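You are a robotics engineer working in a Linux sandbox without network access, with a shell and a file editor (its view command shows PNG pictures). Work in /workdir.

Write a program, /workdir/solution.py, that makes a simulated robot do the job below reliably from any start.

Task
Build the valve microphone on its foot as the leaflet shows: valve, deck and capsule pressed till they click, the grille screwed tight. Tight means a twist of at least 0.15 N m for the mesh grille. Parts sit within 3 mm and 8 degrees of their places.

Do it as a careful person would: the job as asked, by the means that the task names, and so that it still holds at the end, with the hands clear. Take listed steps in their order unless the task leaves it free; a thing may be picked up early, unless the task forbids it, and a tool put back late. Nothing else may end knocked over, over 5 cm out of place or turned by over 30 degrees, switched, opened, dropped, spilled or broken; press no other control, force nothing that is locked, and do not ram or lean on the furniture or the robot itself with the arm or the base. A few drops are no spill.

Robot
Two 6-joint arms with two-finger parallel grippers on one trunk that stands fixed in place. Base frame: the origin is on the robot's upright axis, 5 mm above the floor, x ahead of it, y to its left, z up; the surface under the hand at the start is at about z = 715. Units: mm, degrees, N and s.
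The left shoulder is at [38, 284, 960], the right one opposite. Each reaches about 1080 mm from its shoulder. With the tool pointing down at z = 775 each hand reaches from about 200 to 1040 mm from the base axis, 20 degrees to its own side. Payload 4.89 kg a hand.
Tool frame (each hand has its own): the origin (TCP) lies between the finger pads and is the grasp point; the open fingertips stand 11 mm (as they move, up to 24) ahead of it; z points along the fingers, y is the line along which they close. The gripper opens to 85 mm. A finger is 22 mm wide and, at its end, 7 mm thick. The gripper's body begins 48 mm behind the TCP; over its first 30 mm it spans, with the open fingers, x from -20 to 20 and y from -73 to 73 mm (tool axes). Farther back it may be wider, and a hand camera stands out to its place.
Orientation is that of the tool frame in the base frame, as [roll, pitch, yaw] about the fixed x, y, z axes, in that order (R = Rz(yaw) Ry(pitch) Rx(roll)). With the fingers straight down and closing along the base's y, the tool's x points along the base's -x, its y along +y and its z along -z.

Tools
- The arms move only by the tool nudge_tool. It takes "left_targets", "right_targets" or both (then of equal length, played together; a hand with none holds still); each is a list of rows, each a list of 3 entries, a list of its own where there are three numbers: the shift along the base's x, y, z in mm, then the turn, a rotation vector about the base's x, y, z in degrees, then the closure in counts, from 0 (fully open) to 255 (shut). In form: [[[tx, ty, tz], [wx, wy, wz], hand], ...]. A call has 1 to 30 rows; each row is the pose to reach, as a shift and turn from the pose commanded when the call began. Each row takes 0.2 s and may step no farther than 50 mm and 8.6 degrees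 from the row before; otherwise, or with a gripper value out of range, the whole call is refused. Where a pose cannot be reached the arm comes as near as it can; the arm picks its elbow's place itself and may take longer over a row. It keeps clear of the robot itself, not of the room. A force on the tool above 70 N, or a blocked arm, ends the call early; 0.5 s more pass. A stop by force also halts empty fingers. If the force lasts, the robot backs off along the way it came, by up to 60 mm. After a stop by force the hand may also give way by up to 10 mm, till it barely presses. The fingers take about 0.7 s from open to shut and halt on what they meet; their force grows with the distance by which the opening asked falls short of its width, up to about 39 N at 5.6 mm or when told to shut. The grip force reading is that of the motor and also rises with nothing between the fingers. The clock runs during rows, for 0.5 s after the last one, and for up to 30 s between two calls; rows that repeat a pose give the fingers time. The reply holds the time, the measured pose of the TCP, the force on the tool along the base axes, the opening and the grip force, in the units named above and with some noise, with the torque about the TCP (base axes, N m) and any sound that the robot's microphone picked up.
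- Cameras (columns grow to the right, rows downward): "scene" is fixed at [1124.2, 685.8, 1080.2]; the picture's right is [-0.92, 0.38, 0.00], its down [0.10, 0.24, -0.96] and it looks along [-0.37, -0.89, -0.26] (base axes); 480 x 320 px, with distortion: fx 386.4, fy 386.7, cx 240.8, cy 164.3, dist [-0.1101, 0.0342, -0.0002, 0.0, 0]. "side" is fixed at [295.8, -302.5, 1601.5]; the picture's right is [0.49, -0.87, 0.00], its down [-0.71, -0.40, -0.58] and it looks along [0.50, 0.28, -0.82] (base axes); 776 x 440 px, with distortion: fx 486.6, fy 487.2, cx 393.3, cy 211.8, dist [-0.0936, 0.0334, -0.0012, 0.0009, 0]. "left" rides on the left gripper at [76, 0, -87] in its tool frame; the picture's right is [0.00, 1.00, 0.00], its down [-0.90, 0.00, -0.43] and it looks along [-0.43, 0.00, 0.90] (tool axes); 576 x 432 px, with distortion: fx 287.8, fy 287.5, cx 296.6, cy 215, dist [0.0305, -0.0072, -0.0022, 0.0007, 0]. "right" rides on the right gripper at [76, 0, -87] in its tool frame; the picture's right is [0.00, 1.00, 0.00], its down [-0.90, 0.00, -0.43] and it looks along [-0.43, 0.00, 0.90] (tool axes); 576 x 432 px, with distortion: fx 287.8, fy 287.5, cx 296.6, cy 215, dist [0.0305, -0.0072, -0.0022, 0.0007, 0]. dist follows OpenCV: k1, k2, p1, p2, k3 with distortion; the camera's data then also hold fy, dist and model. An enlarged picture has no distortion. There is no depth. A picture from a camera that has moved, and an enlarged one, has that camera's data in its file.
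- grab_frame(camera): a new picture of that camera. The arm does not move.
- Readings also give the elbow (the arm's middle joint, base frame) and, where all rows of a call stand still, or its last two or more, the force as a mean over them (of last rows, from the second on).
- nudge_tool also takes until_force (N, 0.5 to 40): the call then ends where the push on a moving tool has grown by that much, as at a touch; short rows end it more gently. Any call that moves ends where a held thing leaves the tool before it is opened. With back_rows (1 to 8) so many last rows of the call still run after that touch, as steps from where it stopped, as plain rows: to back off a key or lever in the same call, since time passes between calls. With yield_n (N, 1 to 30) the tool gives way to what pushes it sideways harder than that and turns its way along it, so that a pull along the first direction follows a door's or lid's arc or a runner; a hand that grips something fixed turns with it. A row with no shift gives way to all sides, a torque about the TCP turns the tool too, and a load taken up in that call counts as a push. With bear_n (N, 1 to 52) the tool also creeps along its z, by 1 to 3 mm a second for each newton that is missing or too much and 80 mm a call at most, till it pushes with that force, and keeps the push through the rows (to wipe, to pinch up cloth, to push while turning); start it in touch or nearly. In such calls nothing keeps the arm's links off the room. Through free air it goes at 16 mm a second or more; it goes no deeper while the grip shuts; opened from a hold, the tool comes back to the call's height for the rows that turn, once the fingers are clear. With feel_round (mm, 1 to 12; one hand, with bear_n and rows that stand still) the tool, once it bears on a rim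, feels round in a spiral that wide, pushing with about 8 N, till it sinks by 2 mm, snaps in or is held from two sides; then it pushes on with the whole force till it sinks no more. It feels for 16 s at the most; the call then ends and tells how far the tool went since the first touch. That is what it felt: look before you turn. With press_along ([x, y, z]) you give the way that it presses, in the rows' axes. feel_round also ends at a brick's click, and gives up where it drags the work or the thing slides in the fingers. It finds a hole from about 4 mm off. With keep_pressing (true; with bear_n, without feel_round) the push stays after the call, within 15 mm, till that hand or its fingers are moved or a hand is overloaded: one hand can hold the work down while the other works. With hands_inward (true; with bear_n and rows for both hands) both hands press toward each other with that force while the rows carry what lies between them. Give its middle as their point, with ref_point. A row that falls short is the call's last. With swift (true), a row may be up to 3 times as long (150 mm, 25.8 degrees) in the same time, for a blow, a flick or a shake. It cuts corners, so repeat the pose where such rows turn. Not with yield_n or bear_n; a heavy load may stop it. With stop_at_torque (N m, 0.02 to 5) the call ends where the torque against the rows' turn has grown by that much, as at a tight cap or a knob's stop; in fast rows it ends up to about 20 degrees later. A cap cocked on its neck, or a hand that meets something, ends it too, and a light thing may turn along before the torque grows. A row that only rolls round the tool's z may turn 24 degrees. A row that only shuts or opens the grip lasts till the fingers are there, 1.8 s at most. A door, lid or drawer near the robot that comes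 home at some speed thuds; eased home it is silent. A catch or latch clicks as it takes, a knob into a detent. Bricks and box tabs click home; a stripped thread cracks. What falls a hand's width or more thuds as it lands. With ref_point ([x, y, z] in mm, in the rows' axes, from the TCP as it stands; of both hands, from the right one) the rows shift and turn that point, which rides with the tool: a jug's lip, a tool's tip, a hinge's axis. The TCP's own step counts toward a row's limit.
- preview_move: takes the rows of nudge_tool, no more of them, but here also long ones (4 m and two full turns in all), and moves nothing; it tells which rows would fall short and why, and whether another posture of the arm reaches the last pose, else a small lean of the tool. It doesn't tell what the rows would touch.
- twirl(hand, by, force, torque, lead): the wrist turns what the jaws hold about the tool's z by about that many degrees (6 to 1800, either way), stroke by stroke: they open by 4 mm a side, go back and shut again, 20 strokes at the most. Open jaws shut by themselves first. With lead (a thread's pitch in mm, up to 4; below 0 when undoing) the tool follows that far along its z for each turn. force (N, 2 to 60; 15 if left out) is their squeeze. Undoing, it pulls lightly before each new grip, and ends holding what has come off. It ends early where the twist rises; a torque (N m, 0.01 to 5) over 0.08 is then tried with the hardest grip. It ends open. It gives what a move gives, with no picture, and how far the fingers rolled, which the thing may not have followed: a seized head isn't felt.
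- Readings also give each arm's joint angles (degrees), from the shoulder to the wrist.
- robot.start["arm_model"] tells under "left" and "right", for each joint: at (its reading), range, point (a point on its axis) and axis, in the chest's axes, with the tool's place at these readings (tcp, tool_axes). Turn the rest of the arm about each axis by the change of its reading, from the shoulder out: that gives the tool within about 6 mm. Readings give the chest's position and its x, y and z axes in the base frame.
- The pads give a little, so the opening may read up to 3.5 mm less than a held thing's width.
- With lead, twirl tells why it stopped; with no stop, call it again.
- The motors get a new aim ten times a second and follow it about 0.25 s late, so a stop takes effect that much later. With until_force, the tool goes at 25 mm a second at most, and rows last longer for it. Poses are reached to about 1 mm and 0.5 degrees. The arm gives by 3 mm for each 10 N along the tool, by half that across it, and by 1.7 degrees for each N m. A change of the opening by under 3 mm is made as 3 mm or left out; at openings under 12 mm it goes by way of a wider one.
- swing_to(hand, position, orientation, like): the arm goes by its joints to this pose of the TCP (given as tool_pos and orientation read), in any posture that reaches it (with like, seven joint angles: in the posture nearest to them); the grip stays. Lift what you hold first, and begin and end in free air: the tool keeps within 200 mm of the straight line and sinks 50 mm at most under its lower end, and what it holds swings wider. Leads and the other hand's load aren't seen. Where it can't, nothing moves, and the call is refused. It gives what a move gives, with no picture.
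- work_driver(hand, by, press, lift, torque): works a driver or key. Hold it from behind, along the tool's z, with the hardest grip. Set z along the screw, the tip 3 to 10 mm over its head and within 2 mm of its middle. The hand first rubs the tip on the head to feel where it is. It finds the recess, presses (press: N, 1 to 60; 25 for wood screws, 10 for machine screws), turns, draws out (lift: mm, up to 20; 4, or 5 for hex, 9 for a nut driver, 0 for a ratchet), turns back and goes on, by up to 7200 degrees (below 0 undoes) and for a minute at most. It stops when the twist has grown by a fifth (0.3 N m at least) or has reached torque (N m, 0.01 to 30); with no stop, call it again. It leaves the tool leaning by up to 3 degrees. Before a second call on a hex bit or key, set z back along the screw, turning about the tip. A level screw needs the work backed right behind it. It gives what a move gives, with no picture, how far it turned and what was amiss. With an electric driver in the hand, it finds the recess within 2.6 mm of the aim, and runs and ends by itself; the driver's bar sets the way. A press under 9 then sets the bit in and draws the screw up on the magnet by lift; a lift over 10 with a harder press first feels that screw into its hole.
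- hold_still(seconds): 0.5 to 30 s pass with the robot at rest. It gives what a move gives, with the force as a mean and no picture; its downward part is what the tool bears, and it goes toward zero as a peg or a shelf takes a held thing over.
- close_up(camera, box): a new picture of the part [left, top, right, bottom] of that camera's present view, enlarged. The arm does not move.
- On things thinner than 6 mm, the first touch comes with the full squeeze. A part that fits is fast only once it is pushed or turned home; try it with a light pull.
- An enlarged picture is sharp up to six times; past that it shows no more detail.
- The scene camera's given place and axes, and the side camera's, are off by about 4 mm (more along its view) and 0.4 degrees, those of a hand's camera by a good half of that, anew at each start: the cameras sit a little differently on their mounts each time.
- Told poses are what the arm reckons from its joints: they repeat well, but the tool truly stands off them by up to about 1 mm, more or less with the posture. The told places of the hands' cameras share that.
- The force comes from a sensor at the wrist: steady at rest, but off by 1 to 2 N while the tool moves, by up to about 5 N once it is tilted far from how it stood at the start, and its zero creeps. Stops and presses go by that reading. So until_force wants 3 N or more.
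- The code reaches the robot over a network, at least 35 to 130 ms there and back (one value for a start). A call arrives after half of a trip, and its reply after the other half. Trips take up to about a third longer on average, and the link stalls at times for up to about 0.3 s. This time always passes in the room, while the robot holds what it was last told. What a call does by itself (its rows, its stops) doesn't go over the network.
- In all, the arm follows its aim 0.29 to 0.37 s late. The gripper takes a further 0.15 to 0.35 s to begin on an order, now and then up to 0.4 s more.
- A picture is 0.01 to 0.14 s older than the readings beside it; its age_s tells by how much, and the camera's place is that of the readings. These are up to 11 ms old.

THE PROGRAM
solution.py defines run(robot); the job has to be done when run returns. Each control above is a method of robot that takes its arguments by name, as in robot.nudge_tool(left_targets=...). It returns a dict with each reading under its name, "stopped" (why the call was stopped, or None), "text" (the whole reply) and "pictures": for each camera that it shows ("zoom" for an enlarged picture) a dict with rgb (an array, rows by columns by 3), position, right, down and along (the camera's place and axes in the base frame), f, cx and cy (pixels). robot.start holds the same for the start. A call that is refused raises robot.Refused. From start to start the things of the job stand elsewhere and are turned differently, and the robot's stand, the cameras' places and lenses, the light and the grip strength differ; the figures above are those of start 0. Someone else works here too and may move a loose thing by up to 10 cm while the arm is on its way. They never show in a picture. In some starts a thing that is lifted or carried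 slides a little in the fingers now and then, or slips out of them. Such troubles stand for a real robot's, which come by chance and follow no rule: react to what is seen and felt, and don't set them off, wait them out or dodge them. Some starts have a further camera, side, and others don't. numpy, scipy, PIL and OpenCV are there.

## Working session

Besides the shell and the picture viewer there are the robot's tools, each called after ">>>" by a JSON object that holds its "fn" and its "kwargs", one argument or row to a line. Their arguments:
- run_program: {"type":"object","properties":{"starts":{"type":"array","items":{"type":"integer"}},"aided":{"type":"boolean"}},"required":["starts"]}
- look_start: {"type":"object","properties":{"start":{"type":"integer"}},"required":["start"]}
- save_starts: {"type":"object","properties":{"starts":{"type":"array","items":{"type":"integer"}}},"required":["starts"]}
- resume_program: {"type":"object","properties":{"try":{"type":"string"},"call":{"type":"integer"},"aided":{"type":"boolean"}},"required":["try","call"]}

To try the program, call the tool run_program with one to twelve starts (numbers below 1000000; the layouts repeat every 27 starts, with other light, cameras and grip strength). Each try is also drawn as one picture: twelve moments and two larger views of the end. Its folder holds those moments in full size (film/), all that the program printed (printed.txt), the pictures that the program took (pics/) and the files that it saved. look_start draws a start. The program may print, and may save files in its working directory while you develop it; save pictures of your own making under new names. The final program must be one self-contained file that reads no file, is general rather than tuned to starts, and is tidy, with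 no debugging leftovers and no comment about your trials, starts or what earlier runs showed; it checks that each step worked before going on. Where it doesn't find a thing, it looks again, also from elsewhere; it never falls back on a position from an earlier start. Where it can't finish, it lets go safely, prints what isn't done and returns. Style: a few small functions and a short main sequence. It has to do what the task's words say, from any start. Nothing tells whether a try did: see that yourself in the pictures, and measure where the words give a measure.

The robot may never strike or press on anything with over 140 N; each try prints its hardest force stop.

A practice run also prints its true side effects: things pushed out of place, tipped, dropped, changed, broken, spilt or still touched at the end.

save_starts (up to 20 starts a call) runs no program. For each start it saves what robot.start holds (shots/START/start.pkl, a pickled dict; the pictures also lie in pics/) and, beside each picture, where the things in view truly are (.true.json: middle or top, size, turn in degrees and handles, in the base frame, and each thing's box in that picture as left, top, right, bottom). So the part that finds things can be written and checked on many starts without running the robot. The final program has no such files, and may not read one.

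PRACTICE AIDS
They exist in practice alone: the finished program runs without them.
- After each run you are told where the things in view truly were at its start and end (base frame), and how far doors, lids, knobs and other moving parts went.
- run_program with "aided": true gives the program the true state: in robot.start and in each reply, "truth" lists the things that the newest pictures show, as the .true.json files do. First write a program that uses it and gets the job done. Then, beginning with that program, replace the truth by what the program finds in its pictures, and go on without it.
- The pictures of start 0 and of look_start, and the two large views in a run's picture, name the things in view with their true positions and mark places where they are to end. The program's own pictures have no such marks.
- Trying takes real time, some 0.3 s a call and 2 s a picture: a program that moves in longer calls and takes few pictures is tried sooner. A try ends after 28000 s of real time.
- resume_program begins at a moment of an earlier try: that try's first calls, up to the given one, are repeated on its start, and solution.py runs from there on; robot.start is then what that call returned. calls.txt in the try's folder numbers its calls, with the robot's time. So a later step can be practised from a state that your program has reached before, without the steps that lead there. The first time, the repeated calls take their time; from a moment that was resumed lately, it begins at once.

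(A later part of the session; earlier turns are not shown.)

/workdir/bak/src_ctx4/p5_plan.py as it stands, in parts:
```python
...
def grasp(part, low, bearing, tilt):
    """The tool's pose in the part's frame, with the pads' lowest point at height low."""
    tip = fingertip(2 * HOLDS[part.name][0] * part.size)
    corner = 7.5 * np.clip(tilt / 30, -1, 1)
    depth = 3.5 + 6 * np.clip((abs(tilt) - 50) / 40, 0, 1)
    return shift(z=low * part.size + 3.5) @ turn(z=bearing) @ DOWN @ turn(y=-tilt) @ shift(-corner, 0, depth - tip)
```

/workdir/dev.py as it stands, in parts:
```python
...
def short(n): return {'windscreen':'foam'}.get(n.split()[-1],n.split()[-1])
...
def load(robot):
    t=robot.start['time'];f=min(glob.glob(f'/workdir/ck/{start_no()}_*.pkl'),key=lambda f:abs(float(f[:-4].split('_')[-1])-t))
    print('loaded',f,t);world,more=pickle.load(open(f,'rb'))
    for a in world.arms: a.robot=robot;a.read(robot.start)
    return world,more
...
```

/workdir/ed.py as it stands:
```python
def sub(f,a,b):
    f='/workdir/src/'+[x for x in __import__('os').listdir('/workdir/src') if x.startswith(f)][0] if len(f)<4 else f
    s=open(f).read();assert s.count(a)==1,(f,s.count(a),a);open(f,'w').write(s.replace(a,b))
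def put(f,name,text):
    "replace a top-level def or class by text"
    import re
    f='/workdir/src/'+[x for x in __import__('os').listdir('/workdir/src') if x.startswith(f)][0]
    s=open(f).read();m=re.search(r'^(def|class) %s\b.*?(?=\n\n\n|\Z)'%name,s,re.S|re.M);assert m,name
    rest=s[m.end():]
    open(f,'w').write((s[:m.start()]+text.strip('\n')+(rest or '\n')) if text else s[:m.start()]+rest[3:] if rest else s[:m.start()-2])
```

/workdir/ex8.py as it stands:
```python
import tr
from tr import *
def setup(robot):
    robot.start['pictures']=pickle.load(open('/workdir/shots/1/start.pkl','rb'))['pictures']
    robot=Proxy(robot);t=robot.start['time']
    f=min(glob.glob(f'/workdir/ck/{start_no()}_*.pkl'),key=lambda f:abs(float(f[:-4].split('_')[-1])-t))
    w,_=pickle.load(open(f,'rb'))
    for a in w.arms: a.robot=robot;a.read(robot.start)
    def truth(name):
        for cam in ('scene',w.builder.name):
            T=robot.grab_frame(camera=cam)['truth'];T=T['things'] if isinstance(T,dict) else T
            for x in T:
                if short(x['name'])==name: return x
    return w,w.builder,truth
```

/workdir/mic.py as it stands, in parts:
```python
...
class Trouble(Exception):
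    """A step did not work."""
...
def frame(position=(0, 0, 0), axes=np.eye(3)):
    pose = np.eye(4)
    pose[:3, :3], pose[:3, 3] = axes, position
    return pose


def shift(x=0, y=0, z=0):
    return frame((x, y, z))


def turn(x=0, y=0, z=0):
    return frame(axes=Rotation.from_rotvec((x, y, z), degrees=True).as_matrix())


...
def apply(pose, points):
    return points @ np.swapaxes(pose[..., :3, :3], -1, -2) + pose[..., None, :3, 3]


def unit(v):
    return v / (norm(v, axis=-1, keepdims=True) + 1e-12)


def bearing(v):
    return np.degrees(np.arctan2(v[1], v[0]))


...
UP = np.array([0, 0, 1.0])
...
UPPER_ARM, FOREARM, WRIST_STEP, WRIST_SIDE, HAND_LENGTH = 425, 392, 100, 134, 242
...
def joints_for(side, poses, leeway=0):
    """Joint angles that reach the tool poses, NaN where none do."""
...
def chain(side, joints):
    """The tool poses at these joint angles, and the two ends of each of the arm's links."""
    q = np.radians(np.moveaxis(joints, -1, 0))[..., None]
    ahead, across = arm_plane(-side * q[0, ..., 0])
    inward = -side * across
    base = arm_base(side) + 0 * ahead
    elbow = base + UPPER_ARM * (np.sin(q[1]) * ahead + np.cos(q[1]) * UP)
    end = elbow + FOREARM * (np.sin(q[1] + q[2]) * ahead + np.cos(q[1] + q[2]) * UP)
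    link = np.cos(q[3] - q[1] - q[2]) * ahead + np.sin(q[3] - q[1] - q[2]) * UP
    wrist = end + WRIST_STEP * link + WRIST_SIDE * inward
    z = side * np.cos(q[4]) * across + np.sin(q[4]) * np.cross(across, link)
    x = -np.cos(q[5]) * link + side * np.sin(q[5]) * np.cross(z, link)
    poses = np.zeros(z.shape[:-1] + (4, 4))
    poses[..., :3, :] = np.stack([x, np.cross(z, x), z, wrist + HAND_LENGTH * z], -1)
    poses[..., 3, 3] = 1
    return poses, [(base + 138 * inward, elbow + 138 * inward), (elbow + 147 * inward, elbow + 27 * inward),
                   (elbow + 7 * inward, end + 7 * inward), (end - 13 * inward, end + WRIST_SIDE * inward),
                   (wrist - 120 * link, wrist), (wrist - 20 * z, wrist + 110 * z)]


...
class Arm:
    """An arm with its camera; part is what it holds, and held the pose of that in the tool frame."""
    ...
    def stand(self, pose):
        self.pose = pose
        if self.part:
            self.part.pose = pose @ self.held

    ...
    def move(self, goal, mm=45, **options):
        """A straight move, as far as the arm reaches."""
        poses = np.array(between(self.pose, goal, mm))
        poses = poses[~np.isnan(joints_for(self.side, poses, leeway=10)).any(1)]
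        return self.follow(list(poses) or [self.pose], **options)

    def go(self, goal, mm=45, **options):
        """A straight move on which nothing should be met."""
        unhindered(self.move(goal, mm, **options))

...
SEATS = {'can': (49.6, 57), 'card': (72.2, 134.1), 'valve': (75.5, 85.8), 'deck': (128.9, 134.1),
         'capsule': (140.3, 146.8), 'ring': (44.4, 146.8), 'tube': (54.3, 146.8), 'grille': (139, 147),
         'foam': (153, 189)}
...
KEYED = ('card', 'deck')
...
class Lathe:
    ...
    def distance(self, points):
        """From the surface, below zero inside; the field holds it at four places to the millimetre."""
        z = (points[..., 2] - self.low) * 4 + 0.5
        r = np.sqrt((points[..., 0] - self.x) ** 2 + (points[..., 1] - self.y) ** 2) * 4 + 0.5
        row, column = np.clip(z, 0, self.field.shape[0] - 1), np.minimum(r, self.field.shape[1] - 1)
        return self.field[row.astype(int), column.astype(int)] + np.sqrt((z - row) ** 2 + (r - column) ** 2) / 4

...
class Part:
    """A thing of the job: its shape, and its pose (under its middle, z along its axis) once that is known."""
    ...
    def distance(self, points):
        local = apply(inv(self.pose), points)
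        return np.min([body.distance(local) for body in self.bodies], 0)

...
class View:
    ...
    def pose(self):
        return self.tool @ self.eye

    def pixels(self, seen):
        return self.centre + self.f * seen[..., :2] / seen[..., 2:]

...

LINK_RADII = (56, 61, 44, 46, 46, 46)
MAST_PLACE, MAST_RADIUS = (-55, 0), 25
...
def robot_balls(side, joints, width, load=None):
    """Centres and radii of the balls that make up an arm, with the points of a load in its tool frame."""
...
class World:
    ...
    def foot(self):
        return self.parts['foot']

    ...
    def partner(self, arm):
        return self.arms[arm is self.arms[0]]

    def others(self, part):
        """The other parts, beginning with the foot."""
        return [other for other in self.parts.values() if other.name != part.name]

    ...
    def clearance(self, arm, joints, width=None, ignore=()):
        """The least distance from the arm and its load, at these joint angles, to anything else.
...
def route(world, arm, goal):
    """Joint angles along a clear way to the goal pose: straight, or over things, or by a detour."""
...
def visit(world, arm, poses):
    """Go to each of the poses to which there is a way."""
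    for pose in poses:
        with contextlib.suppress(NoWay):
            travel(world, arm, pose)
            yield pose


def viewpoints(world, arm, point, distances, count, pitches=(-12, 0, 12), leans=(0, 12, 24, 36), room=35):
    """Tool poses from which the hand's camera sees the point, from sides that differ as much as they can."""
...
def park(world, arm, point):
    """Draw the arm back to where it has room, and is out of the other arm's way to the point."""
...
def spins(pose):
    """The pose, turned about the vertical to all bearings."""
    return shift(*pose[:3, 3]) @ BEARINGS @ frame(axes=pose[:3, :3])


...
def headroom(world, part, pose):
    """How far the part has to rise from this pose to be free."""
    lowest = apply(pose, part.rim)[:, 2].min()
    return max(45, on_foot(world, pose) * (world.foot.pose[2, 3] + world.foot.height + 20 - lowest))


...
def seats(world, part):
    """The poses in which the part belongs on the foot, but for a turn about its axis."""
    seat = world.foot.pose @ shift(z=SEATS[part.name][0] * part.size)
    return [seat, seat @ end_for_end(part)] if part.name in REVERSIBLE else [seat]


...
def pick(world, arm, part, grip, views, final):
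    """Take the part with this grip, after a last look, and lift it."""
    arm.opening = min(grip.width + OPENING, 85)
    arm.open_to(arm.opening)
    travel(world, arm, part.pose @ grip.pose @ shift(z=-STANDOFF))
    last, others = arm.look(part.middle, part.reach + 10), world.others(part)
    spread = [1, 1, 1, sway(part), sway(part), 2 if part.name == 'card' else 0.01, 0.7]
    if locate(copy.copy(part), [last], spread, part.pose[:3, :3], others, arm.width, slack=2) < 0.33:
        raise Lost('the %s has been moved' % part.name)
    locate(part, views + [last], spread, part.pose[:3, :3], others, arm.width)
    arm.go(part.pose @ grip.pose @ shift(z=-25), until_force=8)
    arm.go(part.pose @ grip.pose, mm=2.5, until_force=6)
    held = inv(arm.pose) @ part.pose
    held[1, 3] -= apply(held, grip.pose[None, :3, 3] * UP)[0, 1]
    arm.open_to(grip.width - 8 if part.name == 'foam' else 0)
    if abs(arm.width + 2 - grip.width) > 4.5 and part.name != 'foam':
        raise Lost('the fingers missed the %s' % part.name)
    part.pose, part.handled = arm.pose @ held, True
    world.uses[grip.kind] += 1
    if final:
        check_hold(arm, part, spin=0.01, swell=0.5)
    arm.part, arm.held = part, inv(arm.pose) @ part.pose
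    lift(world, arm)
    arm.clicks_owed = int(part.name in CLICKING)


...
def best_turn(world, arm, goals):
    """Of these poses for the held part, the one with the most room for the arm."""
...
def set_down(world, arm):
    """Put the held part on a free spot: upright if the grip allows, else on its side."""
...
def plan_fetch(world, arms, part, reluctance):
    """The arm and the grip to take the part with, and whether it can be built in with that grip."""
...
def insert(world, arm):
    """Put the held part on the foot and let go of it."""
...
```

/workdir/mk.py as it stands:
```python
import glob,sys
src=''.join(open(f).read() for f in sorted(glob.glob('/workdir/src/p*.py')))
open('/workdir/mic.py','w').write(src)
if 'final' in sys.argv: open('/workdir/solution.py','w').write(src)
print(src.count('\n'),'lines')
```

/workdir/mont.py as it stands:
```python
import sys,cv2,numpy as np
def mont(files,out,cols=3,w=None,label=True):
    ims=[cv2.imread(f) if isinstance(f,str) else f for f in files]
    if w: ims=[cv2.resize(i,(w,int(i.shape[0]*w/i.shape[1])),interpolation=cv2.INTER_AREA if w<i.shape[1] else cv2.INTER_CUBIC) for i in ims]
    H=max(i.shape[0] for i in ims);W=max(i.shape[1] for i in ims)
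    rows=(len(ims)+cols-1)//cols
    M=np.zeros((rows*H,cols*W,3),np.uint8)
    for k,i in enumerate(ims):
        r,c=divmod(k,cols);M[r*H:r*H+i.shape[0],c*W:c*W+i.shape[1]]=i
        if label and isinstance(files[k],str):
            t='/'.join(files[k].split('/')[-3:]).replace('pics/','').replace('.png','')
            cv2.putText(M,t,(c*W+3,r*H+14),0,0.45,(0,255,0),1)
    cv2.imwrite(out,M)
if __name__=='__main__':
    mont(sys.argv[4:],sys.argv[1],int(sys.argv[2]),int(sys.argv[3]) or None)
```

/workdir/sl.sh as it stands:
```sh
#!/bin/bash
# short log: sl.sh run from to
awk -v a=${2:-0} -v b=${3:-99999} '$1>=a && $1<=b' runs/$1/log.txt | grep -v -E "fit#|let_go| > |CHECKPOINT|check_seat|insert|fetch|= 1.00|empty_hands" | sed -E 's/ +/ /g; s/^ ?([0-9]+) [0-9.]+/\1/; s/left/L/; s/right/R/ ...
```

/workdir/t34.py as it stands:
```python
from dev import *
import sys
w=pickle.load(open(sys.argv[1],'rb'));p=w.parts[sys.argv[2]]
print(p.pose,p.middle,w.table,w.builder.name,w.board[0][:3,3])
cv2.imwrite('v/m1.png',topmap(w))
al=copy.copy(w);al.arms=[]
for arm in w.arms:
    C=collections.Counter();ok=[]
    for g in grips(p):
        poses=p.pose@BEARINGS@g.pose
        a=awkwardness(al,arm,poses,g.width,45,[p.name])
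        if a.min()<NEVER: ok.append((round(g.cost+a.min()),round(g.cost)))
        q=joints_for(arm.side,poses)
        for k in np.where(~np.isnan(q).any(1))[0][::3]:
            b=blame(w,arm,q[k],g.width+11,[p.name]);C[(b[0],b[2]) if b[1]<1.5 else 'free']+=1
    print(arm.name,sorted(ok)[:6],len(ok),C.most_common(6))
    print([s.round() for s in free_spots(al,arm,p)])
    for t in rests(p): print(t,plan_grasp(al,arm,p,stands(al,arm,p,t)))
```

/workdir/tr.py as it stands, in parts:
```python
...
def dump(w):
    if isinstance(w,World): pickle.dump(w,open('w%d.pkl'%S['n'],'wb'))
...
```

>>> {"fn": "resume_program", "kwargs": {
  "try": "084_start70",
  "call": 274
}}

```text
start 70: the program ran to its end; ended at 451 s after 4 calls; force stops 0; side effects: vm deck is still touched; picture: runs/089_start70/film.png
truly, at the start (base frame, mm): transformer can middle [966.0, -395.0, 751.0], turned -92.0 degrees; round circuit card middle [1040.0, -278.0, 735.0], turned -41.0 degrees; trim ring middle [640.0, -114.0, 733.0], turned 122.0 degrees; body tube middle [551.0, -308.0, 751.0], turned -93.0 degrees; foam windscreen middle [683.0, -360.0, 765.0], turned -173.0 degrees; miniature valve middle [910.0, -257.0, 762.0], turned 177.0 degrees; capsule deck middle [852.0, -129.0, 737.0], turned -121.0 degrees; microphone capsule middle [1043.0, -151.0, 738.0], turned -12.0 degrees; mesh grille middle [572.0, -222.0, 753.0], turned 169.0 degrees; coiled lead middle [397.0, -620.0, 1138.0], turned -93.0 degrees; yellow duster middle [477.0, -415.0, 746.0], its own corners [[383.0, -411.0, 729.0], [489.0, -402.0, 729.0], [569.0, -487.0, 729.0], [392.0, -476.0, 729.0]], 30% lying open
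truly, at the end (base frame, mm): transformer can middle [808.0, -251.0, 799.0], turned -16.0 degrees; round circuit card middle [808.0, -251.0, 817.0], turned -3.0 degrees; trim ring middle [640.0, -114.0, 733.0], turned 122.0 degrees; body tube middle [551.0, -308.0, 751.0], turned -93.0 degrees; foam windscreen middle [683.0, -360.0, 765.0], turned -173.0 degrees; miniature valve middle [808.0, -251.0, 835.0], turned -150.0 degrees; capsule deck middle [807.0, -251.0, 873.0], turned 176.0 degrees; microphone capsule middle [1043.0, -151.0, 738.0], turned -12.0 degrees; mesh grille middle [572.0, -222.0, 753.0], turned 169.0 degrees; capsule holder middle [904.0, -359.0, 745.0], turned 177.0 degrees; microphone foot middle [807.0, -251.0, 805.0], turned 177.0 degrees; microphone job board middle [806.0, -277.0, 734.0], turned 177.0 degrees; teal t-shirt middle [1245.0, -518.0, 754.0], its own corners (two of the hem, then the upper outer ends) [[1187.0, -621.0, 730.0], [1287.0, -532.0, 730.0], [1257.0, -527.0, 735.0], [1154.0, -557.0, 729.0]], the middle of its top edge [1264.0, -453.0, 733.0], 22% lying open
a pose is out of reach
```

```bash
cd /workdir && cat > t36.py <<'EOF'
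from dev import *
V,q=pickle.load(open('runs/089_start70/views.pkl','rb'))
c,r=robot_balls(-1,q,40)
for k,v in enumerate(V):
    im=v.rgb[...,::-1].copy();loc=apply(inv(v.pose),c);uv=v.pixels(loc);m=np.zeros(im.shape[:2],'u1')
    for p,l,rr in zip(uv,loc,r):
        if rr>30 and l[2]>100: cv2.circle(m,tuple(int(x) for x in p),int(rr*v.matrix[0,0]/l[2]),255,-1)
    cv2.drawContours(im,cv2.findContours(m,cv2.RETR_LIST,1)[0],-1,(0,255,0));cv2.imwrite(f'v/a{k}.png',im)
print(len(V))
EOF
python3 t36.py; python3 mont.py v/m1.png 2 620 v/a0.png v/a1.png $(ls runs/089_start70/pics/*zoom.png | tail -1)
```

```text
1[ WARN:0@0.013] global loadsave.cpp:275 findDecoder imread_('v/a1.png'): can't open/read file: check file path/integrity
Traceback (most recent call last):
  File "/workdir/mont.py", line 15, in <module>
    mont(sys.argv[4:],sys.argv[1],int(sys.argv[2]),int(sys.argv[3]) or None)
    ~~~~^^^^^^^^^^^^^^^^^^^^^^^^^^^^^^^^^^^^^^^^^^^^^^^^^^^^^^^^^^^^^^^^^^^^
  File "/workdir/mont.py", line 4, in mont
    if w: ims=[cv2.resize(i,(w,int(i.shape[0]*w/i.shape[1])),interpolation=cv2.INTER_AREA if w<i.shape[1] else cv2.INTER_CUBIC) for i in ims]
                                   ^^^^^^^
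AttributeError: 'NoneType' object has no attribute 'shape'
```

View /workdir/v/m1.png

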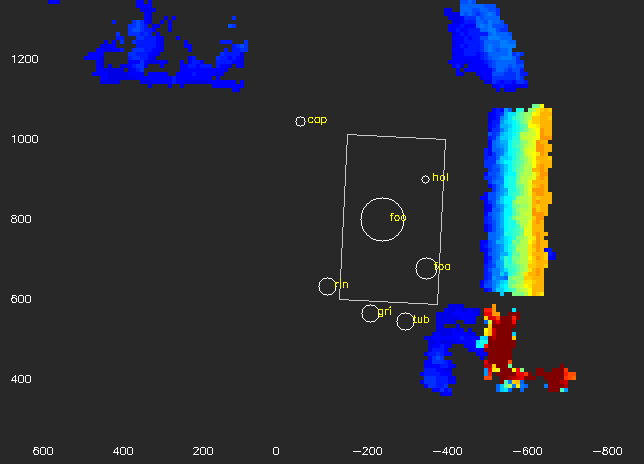

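```bash
cd /workdir && python3 mont.py v/m1.png 2 620 v/a0.png $(ls runs/089_start70/pics/*zoom.png | tail -1)
```

```text
(no output)
```

View /workdir/v/m1.png

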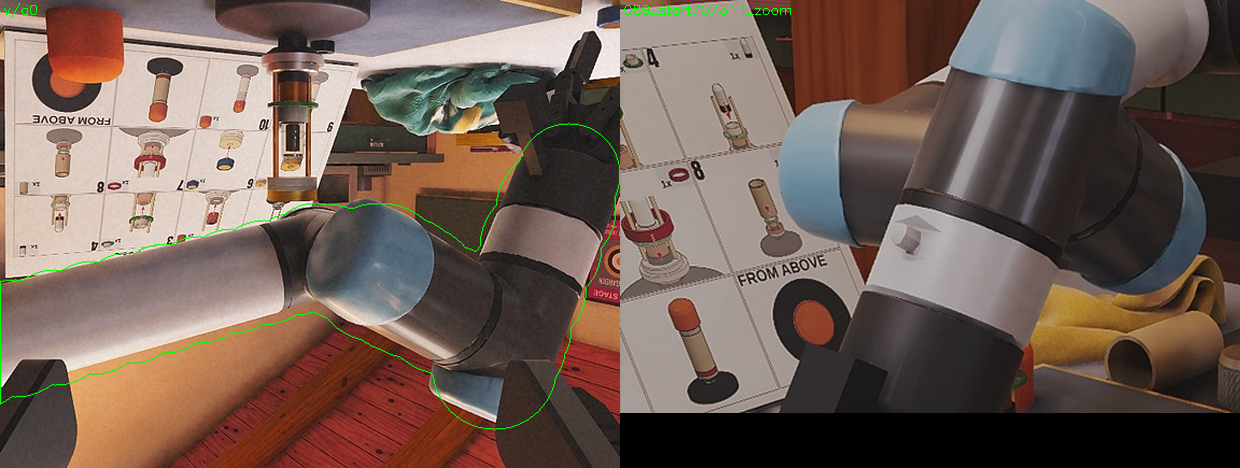

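```bash
cd /workdir && cat > t35.py <<'EOF'
from dev import *
for f,n in (('084_start70/w275','capsule'),('071_start43/w276','capsule'),('066_start16/w380','capsule'),('066_start18/w289','capsule'),('083_start54/w163','can'),('083_start62/w160','can'),('084_start71/w161','can')):
    w=pickle.load(open('runs/%s.pkl'%f,'rb'));p=w.parts[n];a=min(w.arms,key=lambda a:norm(a.pose[:3,3]-p.middle))
    L=chain(a.side,a.joints)[1];o=[]
    for ends in L:
        c=np.linspace(*ends,60);d={q.name:q.distance(c).min() for q in w.others(p)};d['clut']=w.clutter.distance(c).min();k=min(d,key=d.get);o.append('%s %.0f'%(k,d[k]))
    print(f,o)
EOF
python3 t35.py; cat t9.py; ls data | paste -sd' ' | cut -c1-600; cat src/p7_survey.py
```

```text
084_start70/w275 ['clut 244', 'clut 210', 'foot 60', 'foot 59', 'foot 92', 'foot 171']
071_start43/w276 ['clut 250', 'clut 220', 'foot 62', 'foot 60', 'foot 92', 'foot 171']
066_start16/w380 ['clut 249', 'clut 219', 'foot 59', 'foot 58', 'foot 92', 'foot 171']
066_start18/w289 ['tube 505', 'tube 505', 'foot 323', 'foot 218', 'foot 191', 'foot 152']
083_start54/w163 ['grille 421', 'clut 390', 'deck 258', 'foot 210', 'foot 209', 'deck 148']
083_start62/w160 ['grille 323', 'grille 320', 'foot 104', 'foot 69', 'foot 69', 'foot 116']
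084_start71/w161 ['clut 457', 'clut 401', 'capsule 224', 'foot 135', 'foot 133', 'foot 90']
import sys,time
from dev import *
cv2.setNumThreads(1)
def desc(part,g):
    if not g: return '-'
    z=g.pose[:3,2];return '%d/%d(%.0f)'%(round(np.degrees(np.arccos(-z[2]*.999999)))*np.sign(-g.pose[2,0]+1e-9),round(np.degrees(np.arccos(-(part.pose@g.pose)[2,2]*.999999))),g.cost)
def travel(w,a,g): route(w,a,g);a.stand(g)
mic.travel=travel
Arm.move=lambda a,g,*x,**k:(a.stand(shift(z=8)@g),dict(stopped=None))[1]
def lg(a): a.part=None;a.width=85;a.pose=a.pose@shift(z=-50)
mic.let_go=lg
for n in map(int,sys.argv[1:]):
    w=offline(n);t=time.time();w.mishaps=[]
    for a in w.arms: park(w,a,w.foot.middle)
    cnt=[len(viewpoints(w, arm, w.foot.middle, [290], 999)) for arm in w.arms];w.builder=w.arms[int(cnt[1]>cnt[0]+12)]
    out=[];built=()
    for name in SEATS:
        part=w.parts[name];s=name[:4]
        try:
          for rel in (25,30,60,120,240):
            part.spin_known=name=='card'
            if name!='card': part.pose=part.pose@turn(z=bearing(part.pose[2,:3]))
            al=copy.copy(w);al.arms=[];a,_,_=plan_fetch(al,[w.builder,w.partner(w.builder)],part,rel)
            if not a: s+=' NONE';break
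            park(w,w.partner(a),part.middle);vp=list(visit(w,a,viewpoints(w,a,part.middle,(200,260),2,room=20)))
            _,g,final=plan_fetch(w,[a],part,rel);s+=' %s%s'%(a.name[0],desc(part,g))+('' if len(vp)==2 else ' VIEWS%d'%len(vp))
            if not g: continue
            a.width=g.width+11;travel(w,a,part.pose@g.pose@shift(z=-50));a.width=g.width-2;a.part=part;a.held=inv(g.pose);a.stand(shift(z=45)@part.pose@g.pose)
            if final:
                goal=best_turn(w,a,[p for seat in seats(w,part) for p in spins(seat)[::24 if name in KEYED else 1]]);travel(w,a,shift(z=headroom(w,part,goal))@goal@g.pose);a.part=None;a.width=85;break
            set_down(w,a);s+=' >%s,%.0f'%(part.middle[:2].round(),np.degrees(np.arccos(part.pose[2,2]*.99999)))
          if name=='grille':
            part.pose=seats(w,part)[0];st=plan_stroke(w,w.builder,part)[1];s+=' stroke %d t%d'%(len(st),np.degrees(np.arccos(-st[0][2,2]*.99999)))
        except Trouble as e: s+=' !!'+str(e);a.part=None
        out.append(s);built+=(name,);del w.parts[name];w.parts['foot']=Part('foot',w.size,w.foot.pose,built)
    print(n,cnt,' | '.join(out),'%.0fs'%(time.time()-t),flush=True)
m0.pkl m1.pkl m10.pkl m11.pkl m16.pkl m2.pkl m3.pkl m4.pkl m5.pkl m6.pkl m8.pkl m9.pkl w0.pkl w1.pkl w10.pkl w11.pkl w16.pkl w2.pkl w3.pkl w4.pkl w5.pkl w6.pkl w8.pkl w9.pkl x0.pkl x1.pkl x10.pkl x11.pkl x16.pkl x2.pkl x3.pkl x4.pkl x5.pkl x6.pkl x8.pkl x9.pkl y0.pkl y1.pkl y10.pkl y11.pkl y16.pkl y2.pkl y3.pkl y4.pkl y5.pkl y6.pkl y8.pkl y9.pkl


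# ---------------------------------------------------------------- the survey

def scan(world, arm, spread=50):
    """Measure what the hand's camera sees, by two small moves toward the other arm and upward."""
    start, views = arm.pose, [arm.look()]
    across = start[:3, 1] * np.sign(start[:3, 1] @ (-0.5, -arm.side, 0))
    for move in (across, across / 2 - 0.9 * (start @ arm.eye)[:3, 1]):
        arm.go(shift(*move * spread) @ start)
        views.append(arm.look())
    world.scans.append(Scan(views, world.arms))
    arm.go(start)


def redraw(world):
    """Map what the scans show besides the known parts."""
    for seen, part in itertools.product(world.scans, world.parts.values()):
        seen.points = seen.points[part.distance(seen.points) > 30]
    points = cloud(world.scans)
    if world.board is None:
        world.table = table_height(points)
    world.clutter = Clutter(points, world.table, world.scans)


def map_bench(world):
    """Look round with the wrists alone, before the arms are moved through unknown space."""
    for arm in world.arms:
        home = arm.joints
        looks = [(*home[:3], home[1] + home[2] + raised, 90 + inward, -rolled)
                 for raised, inward, rolled in ((0, 0, 0), (22, 10, 20), (45, 42, 35))]
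        for _ in visit(world, arm, chain(arm.side, np.array(looks))[0]):
            scan(world, arm)
        travel(world, arm, chain(arm.side, home)[0])
    redraw(world)


def map_towers(world):
    """Let the arm with more room look at what towers over the bench, before and after the other arm draws back."""
    towers = world.clutter.towers
    gaps = np.array([norm(towers - chain(arm.side, arm.joints)[1][2][1][:2], axis=1) for arm in world.arms])
    arm, tower = world.arms[gaps.min(1).argmax()], np.r_[towers[gaps.min(0).argmin()], 1200]
    for count in (2, 3):
        for _ in visit(world, arm, viewpoints(world, arm, tower, (480, 560, 640), count, (70, 85), (0,), 90)):
            scan(world, arm, 65)
        redraw(world)
        for each in (arm, world.partner(arm)):
            park(world, each, tower)


def park(world, arm, point):
    """Draw the arm back to where it has room, and is out of the other arm's way to the point."""
    poses = np.array([frame((x, arm.side * y, z)) @ DOWN for x in (260, 320, 400, 480) for y in range(50, 501, 50)
                      for z in (1100, 1200) if norm((x, y) - arm_base(1)[:2]) > 255])
    joints, way = joints_for(arm.side, poses), np.linspace(arm_base(-arm.side), point, 30)[:, None, :2]
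    merit = (6 * np.minimum(world.clearance(arm, joints, ignore=SIDES), 80)
             + np.minimum(norm(poses[:, :2, 3] - way, axis=2).min(0), 500)
             - 0.2 * norm(poses[:, :3, 3] - arm.pose[:3, 3], axis=1) - np.nan_to_num(abs(joints - arm.joints)[:, 0]))
    if not any(norm(np.concatenate(difference(arm.pose, pose))) < 5 for pose in poses[merit > merit.max() - 40]):
        next(visit(world, arm, poses[np.argsort(-merit)[:12]]), None)


def views_of(world, arm, point, radius, distances, count, room=35):
    """Enlarged pictures of what lies round a point, from several sides."""
    poses = viewpoints(world, arm, point, distances, count, room=room)
    return [arm.look(point, radius) for _ in visit(world, arm, poses)]


def find_foot(world):
    """Find the foot, choose the arm that builds on it, and measure the foot and that arm's camera together."""
    views = [seen.view for seen in world.scans if seen.view.pose[2, 2] < -0.5]
    places = grid(480, 80) + (780, 0, world.table + 14)
    for foot in likely_feet(views, places[abs(places[:, 0] - 780) < 250]):
        for arm in world.arms:
            park(world, arm, foot.middle)
        arm = max(world.arms, key=lambda arm: len(viewpoints(world, arm, foot.middle, [290], 999)) + 6 * arm.side)
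        views = views_of(world, arm, foot.middle, 100, [290], 4)
        if len(views) > 2 and locate(foot, views, [5, 5, 5, 0.01, 0.01, 3, 0.01], width=85, slack=15, reaches=(2, 1)):
            foot = spun(foot, views)
            eye = arm.eye
            for _ in range(2):
                foot, support = calibrate_on_foot(arm, foot, views)
            if support > 0.6:
                world.parts['foot'], world.builder, world.size = foot, arm, foot.size
                return
            arm.eye = eye
    raise Trouble('the foot was not found')


def seek_foot(world, arm):
    """Find the foot again after it has been moved."""
    foot, others = world.foot, world.others(world.foot)
    views = views_of(world, arm, foot.middle, 190, [400], 3)
    moves = grid(130, 2.6)
    moves[:, 2] = world.level(foot.middle + moves) - foot.pose[2, 3]
    foot = spun(slide(foot, views, moves), views)
    views = views_of(world, arm, foot.middle, foot.reach + 10, (290, 340), 3)
    locate(foot, views, [5, 5, 2, 0.01, 0.01, 3, 0.01], hiders=others, width=arm.width, slack=8, reaches=(2, 1))
    foot = spun(foot, views)
    if locate(foot, views, [2, 2, 1, 0.01, 0.01, 3, 0.01], hiders=others, width=arm.width) < 0.45:
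        raise Trouble('the foot was not found again')
    world.parts['foot'] = foot


def find_parts(world, wanted):
    """Seek all loose parts over the board, then farther round while any of the wanted ones is missing."""
    foot, builder, views = world.foot, world.builder, []
    middle = world.board[0] if world.board else foot.pose
    rounds = [(builder, [(-140, 0, 0), (150, 0, 0)], 3, 200),
              (builder, [(-260, -150, 0), (-260, 150, 0), (280, 150, 0), (280, -150, 0)], 2, 400),
              (world.partner(builder), [(-200, 0, 0), (200, 0, 0)], 3, 400)]
    last_seen = [world.parts[name].middle for name in wanted if name in world.parts]
    for arm, spots, count, margin in rounds:
        park(world, world.partner(arm), foot.middle)
        for spot in [*apply(middle, np.array(spots)), *last_seen[:not views]]:
            views += [arm.look_closely() for _ in visit(world, arm, viewpoints(world, arm, spot, [400], count))]
        if world.board is None:
            world.board, world.table = find_board(foot, views), foot.pose[2, 3] - BOARD_THICKNESS
        places, known, world.parts = foot.pose[:3, 3] + grid(600, 100), world.parts, {'foot': foot}
        recognise(world, world.to_do + ['holder'], views, places[world.beyond_board(places) < margin])
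        missing = [name for name in wanted if name not in world.parts]
        world.parts = {**known, **world.parts}
        if not missing:
            break
    redraw(world)
    return not missing


def survey(world):
    for arm in world.arms:
        calibrate_by_pads(arm)
    map_bench(world)
    if len(world.clutter.towers):
        map_towers(world)
    find_foot(world)
    find_parts(world, SEATS)
    pose, half = world.board
    known = [*apply(pose, grid(1, 2) * (*half, 0)), *(part.middle for part in world.parts.values())]
    world.ground = cv2.convexHull(np.float32(known)[:, :2].copy())
```

```bash
cd /workdir && cat > t37.py <<'EOF'
"offline plan of the whole job from the first checkpoint of each start"
import sys,time,os
os.environ['OPENBLAS_NUM_THREADS']='1'
from dev import *
cv2.setNumThreads(1)
if os.environ.get('R'): mic.LINK_RADII=eval(os.environ['R'])
def travel(w,a,g): route(w,a,g);a.stand(g)
mic.travel=travel
Arm.move=lambda a,g,*x,**k:(a.stand(shift(z=8)@g),dict(stopped=None))[1]
def lg(a): a.part=None;a.width=85;a.pose=a.pose@shift(z=-50)
mic.let_go=lg
def first(n): return pickle.load(open(min(glob.glob(f'ck/{n}_*.pkl'),key=lambda f:float(f[:-4].split('_')[-1])+1e3*(time.time()-os.path.getmtime(f)>AGE)),'rb'))[0]
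AGE=12*3600
def fetch_offline(w,name):
    part=w.parts[name];s=name[:4];a=None
    try:
      for rel in (25,30,60,120,240):
        part.spin_known=name=='card'
        if name!='card': part.pose=part.pose@turn(z=bearing(part.pose[2,:3]))
        al=copy.copy(w);al.arms=[];a,_,_=plan_fetch(al,[w.builder,w.partner(w.builder)],part,rel)
        if not a: s+=' NONE';break
        park(w,w.partner(a),part.middle);vp=list(visit(w,a,viewpoints(w,a,part.middle,(200,260),2,room=20)))
        _,g,final=plan_fetch(w,[a],part,rel);s+=' %s%s'%(a.name[0],'%.0f'%g.cost if g else '-')+('' if len(vp)==2 else ' VIEWS%d'%len(vp))
        if not g: continue
        a.width=g.width+11;travel(w,a,part.pose@g.pose@shift(z=-50));a.width=g.width-2;a.part=part;a.held=inv(g.pose);a.stand(shift(z=45)@part.pose@g.pose)
        if final:
            goal=best_turn(w,a,[p for seat in seats(w,part) for p in spins(seat)[::24 if name in KEYED else 1]]);travel(w,a,shift(z=headroom(w,part,goal))@goal@g.pose);a.part=None;a.width=85;break
        set_down(w,a)
    except Trouble as e:
        s+=' !!'+str(e)
        if a: a.part=None
    return s
if __name__=='__main__':
  for n in map(int,sys.argv[1:]):
    w=first(n);t=time.time();out=[];built=()
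    for p in w.others(w.foot):
        if abs(p.pose[2,2])>.995: p.pose=shift(*p.middle)@turn(*np.degrees(np.cross(p.pose[:3,2],UP))*np.sign(p.pose[2,2]))@shift(*-p.middle)@p.pose
    for name in SEATS:
        out.append(fetch_offline(w,name));built+=(name,);del w.parts[name];w.parts['foot']=Part('foot',w.size,w.foot.pose,built)
    print(n,'|'.join(out),'%.0fs'%(time.time()-t),flush=True)
EOF
export R="(66,66,65,56,56,48)"; (python3 t37.py 70 54 55 56 57 58 59 60 61 62 > o1 2>&1 &) ; timeout 560 python3 t37.py 63 64 65 66 67 68 69 71 45 46 > o2 2>&1; cat o1 o2
```

```text
70 can r15|card r12|valv r6|deck r6|caps r34|ring r22|tube r28|gril r6|foam r12 11s
54 can l11 r20|card r6|valv r9|deck r12|caps r21|ring r24|tube r8|gril r6|foam r7 15s
55 can l9|card l6|valv l8|deck l42|caps l8|ring l30|tube l8|gril l6|foam l7 15s
56 can l58 l7|card l6|valv l5|deck l7|caps l8|ring l19|tube l8|gril l5|foam l7 13s
57 can l19|card l6|valv l7|deck l10|caps l14|ring l26|tube l8|gril l5|foam l7 15s
58 can r44 r15|card r5|valv r6|deck r11|caps r10|ring r23|tube r8|gril r6|foam r6 16s
59 can l11|card l35|valv l6|deck l6|caps l15|ring l23|tube l8|gril l20|foam l8 11s
60 can r27 l11|card NONE|valv l13|deck l8|caps l14|ring l23|tube l11|gril l20|foam l10 13s
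61 can l12|card l7|valv l6|deck l12|caps l11|ring l19|tube l7|gril l5|foam l7 11s
63 can r12|card r5|valv r6|deck r6|caps l38 r26|ring r25|tube r8|gril r5|foam r7 14s
64 can l18|card l20|valv l6|deck l7|caps l8|ring l23|tube l10|gril l6|foam l10 10s
65 can r65 l28|card l32|valv l11|deck l7|caps NONE|ring l26|tube l10|gril l7|foam l9 15s
66 can l20|card l25|valv l6|deck l9|caps l11|ring l22|tube l8|gril l5|foam l7 14s
67 can r13|card r11|valv r6|deck r23|caps r9|ring r25|tube r8|gril r5|foam r6 11s
68 can r60 l16|card l23|valv l17|deck l10|caps r15 l11|ring l30|tube l13|gril l9|foam l11 20s
69 can l11|card l15|valv l6|deck l5|caps l7|ring l22|tube l8|gril l5|foam l7 9s
71 can l20|card l22|valv l6|deck l8|caps l7|ring l24|tube l9|gril l7|foam l9 11s
45 can l37 l28|card l12|valv l8|deck l14|caps l7|ring l24|tube l8|gril l6|foam l9 13s
46 can l18|card l22|valv l7|deck l6|caps l14|ring l19|tube l9|gril l6|foam l10 10s
```

```bash
cd /workdir && tail -1 o1; for R in "(56,61,44,46,46,46)" "(66,66,64,46,46,46)" "(66,66,64,52,50,46)"; do echo $R; R=$R python3 t37.py 60 65 70; done; ./sl.sh 084_start60 150 300 | cut -c1-900;  ./sl.sh 083_start65 150 400 | cut -c1-1000
```

```text
61 can l12|card l7|valv l6|deck l12|caps l11|ring l19|tube l7|gril l5|foam l7 11s
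(56,61,44,46,46,46)
60 can r20 l11|card r27 !!there is no place to put the card down|valv l13|deck l8|caps l14|ring l23|tube l11|gril l20|foam l10 19s
65 can r82 l19|card l32|valv l11|deck l7|caps r18 l9|ring l26|tube l10|gril l7|foam l9 20s
70 can r12|card r12|valv r6|deck r6|caps r30|ring r22|tube r23|gril r5|foam r10 10s
(66,66,64,46,46,46)
60 can r26 l11|card NONE|valv l13|deck l8|caps l14|ring l23|tube l11|gril l20|foam l10 14s
65 can r64 l28|card l32|valv l11|deck l7|caps r41 l10|ring l26|tube l10|gril l7|foam l9 17s
70 can r14|card r12|valv r6|deck r6|caps r32|ring r22|tube r24|gril r6|foam r11 10s
(66,66,64,52,50,46)
60 can r26 l11|card NONE|valv l13|deck l8|caps l14|ring l23|tube l11|gril l20|foam l10 14s
65 can r64 l28|card l32|valv l11|deck l7|caps NONE|ring l26|tube l10|gril l7|foam l9 15s
70 can r14|card r12|valv r6|deck r6|caps r32|ring r22|tube r25|gril r6|foam r11 10s
150 examine R can|156 pick R can -36/18 f0|164 set_down R|171 examine L can|176 pick L can 8/10 f1|184 lower L|196 way 1 ev 42|196 way -1 ev 37|197 way 1 ev 41|197 way -1 ev 37|198 ===== card|199 examine R card|204 pick R card -36/22 f0|211 set_down R|217 examine L card|222 pick L card 8/12 f1|230 lower L|244 ===== valve|244 examine L valve|249 pick L valve 22/13 f1|257 lower L|272 ===== deck|272 examine L deck|277 pick L deck 8/10 f1|285 show_underside L|289 lower L
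150 ===== can|151 examine R can|157 pick R can -104/64 f0|165 set_down R|171 examine L can|176 pick L can 45/30 f1|185 lower L|197 way 1 ev 17|197 way -1 ev 16|198 way 1 ev 13|198 way -1 ev 12|199 ===== card|199 examine L card|205 pick L card 45/28 f1|213 lower L|227 ===== valve|227 examine L valve|233 pick L valve 22/11 f1|241 lower L|253 press L valve|262 ===== deck|262 examine L deck|267 pick L deck 8/7 f1|275 show_underside L|279 lower L|291 press L deck|302 ===== capsule|303 examine R capsule|309 pick R capsule 22/19 f0|316 set_down R|322 examine L capsule|327 pick L capsule 8/9 f1|335 lower L|347 press L capsule|360 ===== ring|360 examine L ring|365 pick L ring -137/22 f1|373 lower L|388 ===== tube|388 examine L tube|394 pick L tube 8/10 f1
```

```bash
cd /workdir && cat > solution.py <<'EOF'
import sys;sys.path.insert(0,'/workdir')
from ex8 import *
def dists(w,arm,q):
    return np.stack([w.foot.distance(np.linspace(*e,25,axis=-2)).min(-1) for e in chain(arm.side,q)[1][2:]],-1)
def run(robot):
    w,arm,truth=setup(robot);arm.closure=135;mic.LINK_RADII=(66,66,62,62,62,62);R=np.random.default_rng(0)
    P=np.array([frame(w.foot.middle*(1,1,0)+(R.uniform(-50,330),R.uniform(-300,300),R.uniform(790,900)))@turn(z=R.uniform(-90,90))@turn(y=-R.uniform(0,80))@DOWN for _ in range(30000)])
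    q=joints_for(arm.side,P);ok=~np.isnan(q).any(1)&~np.isnan(joints_for(arm.side,shift(z=-40)@P)).any(1);P,q=P[ok],q[ok]
    D=dists(w,arm,q);D2=dists(w,arm,joints_for(arm.side,shift(z=-30)@P))
    for k in range(4):
        lead=np.delete(D2,k,1).min(1)-D2[:,k];good=np.flatnonzero((abs(D[:,k]-72)<4)&(D[:,k]-D2[:,k]>24));n=0
        for i in good[np.argsort(-lead[good])]:
            if w.clearance(arm,joints_for(arm.side,shift(z=-40)@P[i:i+1]),ignore=['foot'])[0]<5 or w.clearance(arm,q[i:i+1])[0]<4: continue
            try: travel(w,arm,shift(z=30)@P[i])
            except NoWay: continue
            arm.move(P[i],mm=4)
            for z in range(4,41,4):
                r=arm.move(shift(z=-z)@P[i],mm=2.5)
                if r['stopped'] or (arm.pose-P[i])[2,3]+z>2: break
            L=chain(arm.side,arm.joints)[1][2+k];top=w.foot.pose[:3,3]+UP*w.foot.height
            print(k,z,dists(w,arm,arm.joints).round(),'along %.0f of %.0f'%((top-L[0])@unit(L[1]-L[0]),norm(L[1]-L[0])),(r['stopped'] or '')[30:90])
            arm.move(shift(z=30)@P[i],mm=10);n+=1
            if n==3: break
EOF
```

```text
(no output)
```

>>> {"fn": "resume_program", "kwargs": {
  "try": "084_start70",
  "call": 271
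}}

```text
start 70: the program ran to its end; ended at 625 s after 120 calls; force stops 0; side effects: none; picture: runs/090_start70/film.png
truly, at the start (base frame, mm): transformer can middle [966.0, -395.0, 751.0], turned -92.0 degrees; round circuit card middle [1040.0, -278.0, 735.0], turned -41.0 degrees; trim ring middle [640.0, -114.0, 733.0], turned 122.0 degrees; body tube middle [551.0, -308.0, 751.0], turned -93.0 degrees; foam windscreen middle [683.0, -360.0, 765.0], turned -173.0 degrees; miniature valve middle [910.0, -257.0, 762.0], turned 177.0 degrees; capsule deck middle [852.0, -129.0, 737.0], turned -121.0 degrees; microphone capsule middle [1043.0, -151.0, 738.0], turned -12.0 degrees; mesh grille middle [572.0, -222.0, 753.0], turned 169.0 degrees; coiled lead middle [397.0, -620.0, 1138.0], turned -93.0 degrees; yellow duster middle [477.0, -415.0, 746.0], its own corners [[383.0, -411.0, 729.0], [489.0, -402.0, 729.0], [569.0, -487.0, 729.0], [392.0, -476.0, 729.0]], 30% lying open
truly, at the end (base frame, mm): transformer can middle [806.0, -252.0, 799.0], turned -16.0 degrees; round circuit card middle [806.0, -252.0, 817.0], turned -3.0 degrees; trim ring middle [640.0, -114.0, 733.0], turned 122.0 degrees; body tube middle [551.0, -308.0, 751.0], turned -93.0 degrees; foam windscreen middle [683.0, -360.0, 765.0], turned -173.0 degrees; miniature valve middle [806.0, -252.0, 835.0], turned -150.0 degrees; capsule deck middle [806.0, -251.0, 873.0], turned 176.0 degrees; microphone capsule middle [1043.0, -151.0, 738.0], turned -12.0 degrees; mesh grille middle [572.0, -222.0, 753.0], turned 169.0 degrees; microphone foot middle [806.0, -251.0, 805.0], turned 177.0 degrees; microphone job board middle [806.0, -277.0,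 734.0], turned 177.0 degrees; capsule holder middle [904.0, -359.0, 745.0], turned 177.0 degrees; microphone leaflet middle [846.0, -594.0, 861.0], turned 178.0 degrees; yellow duster middle [477.0, -415.0, 746.0], its own corners [[383.0, -411.0, 729.0], [489.0, -402.0, 729.0], [569.0, -487.0, 729.0], [392.0, -476.0, 729.0]], 30% lying open
0 4 [ 68.  68. 138. 176.] along 456 of 392 
0 12 [ 66.  66. 123.  95.] along 450 of 392 
0 20 [ 62.  62. 140. 187.] along 401 of 392 
1 40 [ 65.  45. 187. 218.] along -57 of 147 
1 40 [ 70.  38.  56. 107.] along 91 of 147 
1 28 [ 65.  52.  70. 146.] along 73 of 147 
2 32 [155.  64.  45. 151.] along -43 of 120 
2 32 [112.  62.  42. 155.] along -48 of 120 
2 32 [154.  63.  45. 145.] along -39 of 120 
3 36 [210. 152. 145.  46.] along 162 of 130 
3 40 [178. 146. 139.  38.] along 158 of 130 
3 20 [260. 183. 155.  58.] along 178 of 130
```

```bash
cd /workdir && python3 - <<'EOF'
from ed import *
sub('p5','LINK_RADII = (56, 61, 44, 46, 46, 46)','LINK_RADII = (62, 62, 64, 46, 46, 46)')
sub('p1','''                   (elbow + 7 * inward, end + 7 * inward), (end - 13 * inward, end + WRIST_SIDE * inward),
                   (wrist - 120 * link, wrist), (wrist - 20 * z, wrist + 110 * z)]''','''                   (elbow + 9 * inward, end + 9 * inward + 8 * unit(end - elbow)),
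                   (end - 13 * inward, end + WRIST_SIDE * inward),
                   (wrist - 120 * link, wrist), (wrist - 20 * z, wrist + 110 * z)]''')
sub('p9','''    arm.go(part.pose @ grip.pose, mm=2.5, until_force=6)
''','''    arm.go(part.pose @ grip.pose, mm=2.5, until_force=6)
    if norm((part.pose @ grip.pose - arm.pose)[:3, 3]) > 3:
        raise Trouble('the hand does not get to the %s' % part.name)
''')
EOF
python3 mk.py
cat > t38.py <<'EOF'
from t37 import *
w=first(int(sys.argv[1]));name=sys.argv[2];built=tuple(list(SEATS)[:list(SEATS).index(name)])
for b in built: del w.parts[b]
w.parts['foot']=Part('foot',w.size,w.foot.pose,built)
p=w.parts[name]
if abs(p.pose[2,2])>.995: p.pose=shift(*p.middle)@turn(*np.degrees(np.cross(p.pose[:3,2],UP))*np.sign(p.pose[2,2]))@shift(*-p.middle)@p.pose
pickle.dump(w,open('v/w.pkl','wb'))
EOF
sed -i 's/print(t,plan_grasp(al,arm,p,stands(al,arm,p,t)))/print(t,getattr(plan_grasp(al,arm,p,stands(al,arm,p,t)),"cost",None))/' t34.py
python3 t37.py 60 65 70 62; python3 t38.py 60 card; python3 t34.py v/w.pkl card
```

```text
1828 lines
60 can r26 l11|card NONE|valv l13|deck l8|caps l14|ring l23|tube l11|gril l20|foam l10 13s
65 can r64 l28|card l32|valv l11|deck l7|caps r41 l10|ring l26|tube l10|gril l7|foam l9 17s
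70 can r14|card r12|valv r6|deck r6|caps r32|ring r22|tube r24|gril r6|foam r11 11s
62 can l17|card l11|valv l6|deck l14|caps l8|ring l27|tube l27|gril l26 l20|foam l7 23s
[[  -1.     -0.06    0.    962.18]
 [   0.06   -1.     -0.   -221.7 ]
 [   0.     -0.      1.    741.39]
 [   0.      0.      0.      1.  ]] [ 962.18 -221.7   748.09] 730.5280194057946 left [ 800.49 -108.98  742.44]
left [] 0 []
[array([ 542., -126.,  731.]), array([ 702., -186.,  743.]), array([802.,  34., 731.])]
(0,) None
(65, -65) None
right [] 0 [(('clutter', 64), 221), (('floor', 64), 23), (('clutter', 62), 22), (('floor', 46), 19), (('foot', 46), 14), (('valve', 14), 4)]
[array([822.,  34., 731.]), array([542., -66., 731.]), array([622., -26., 743.])]
(0,) None
(65, -65) None
```

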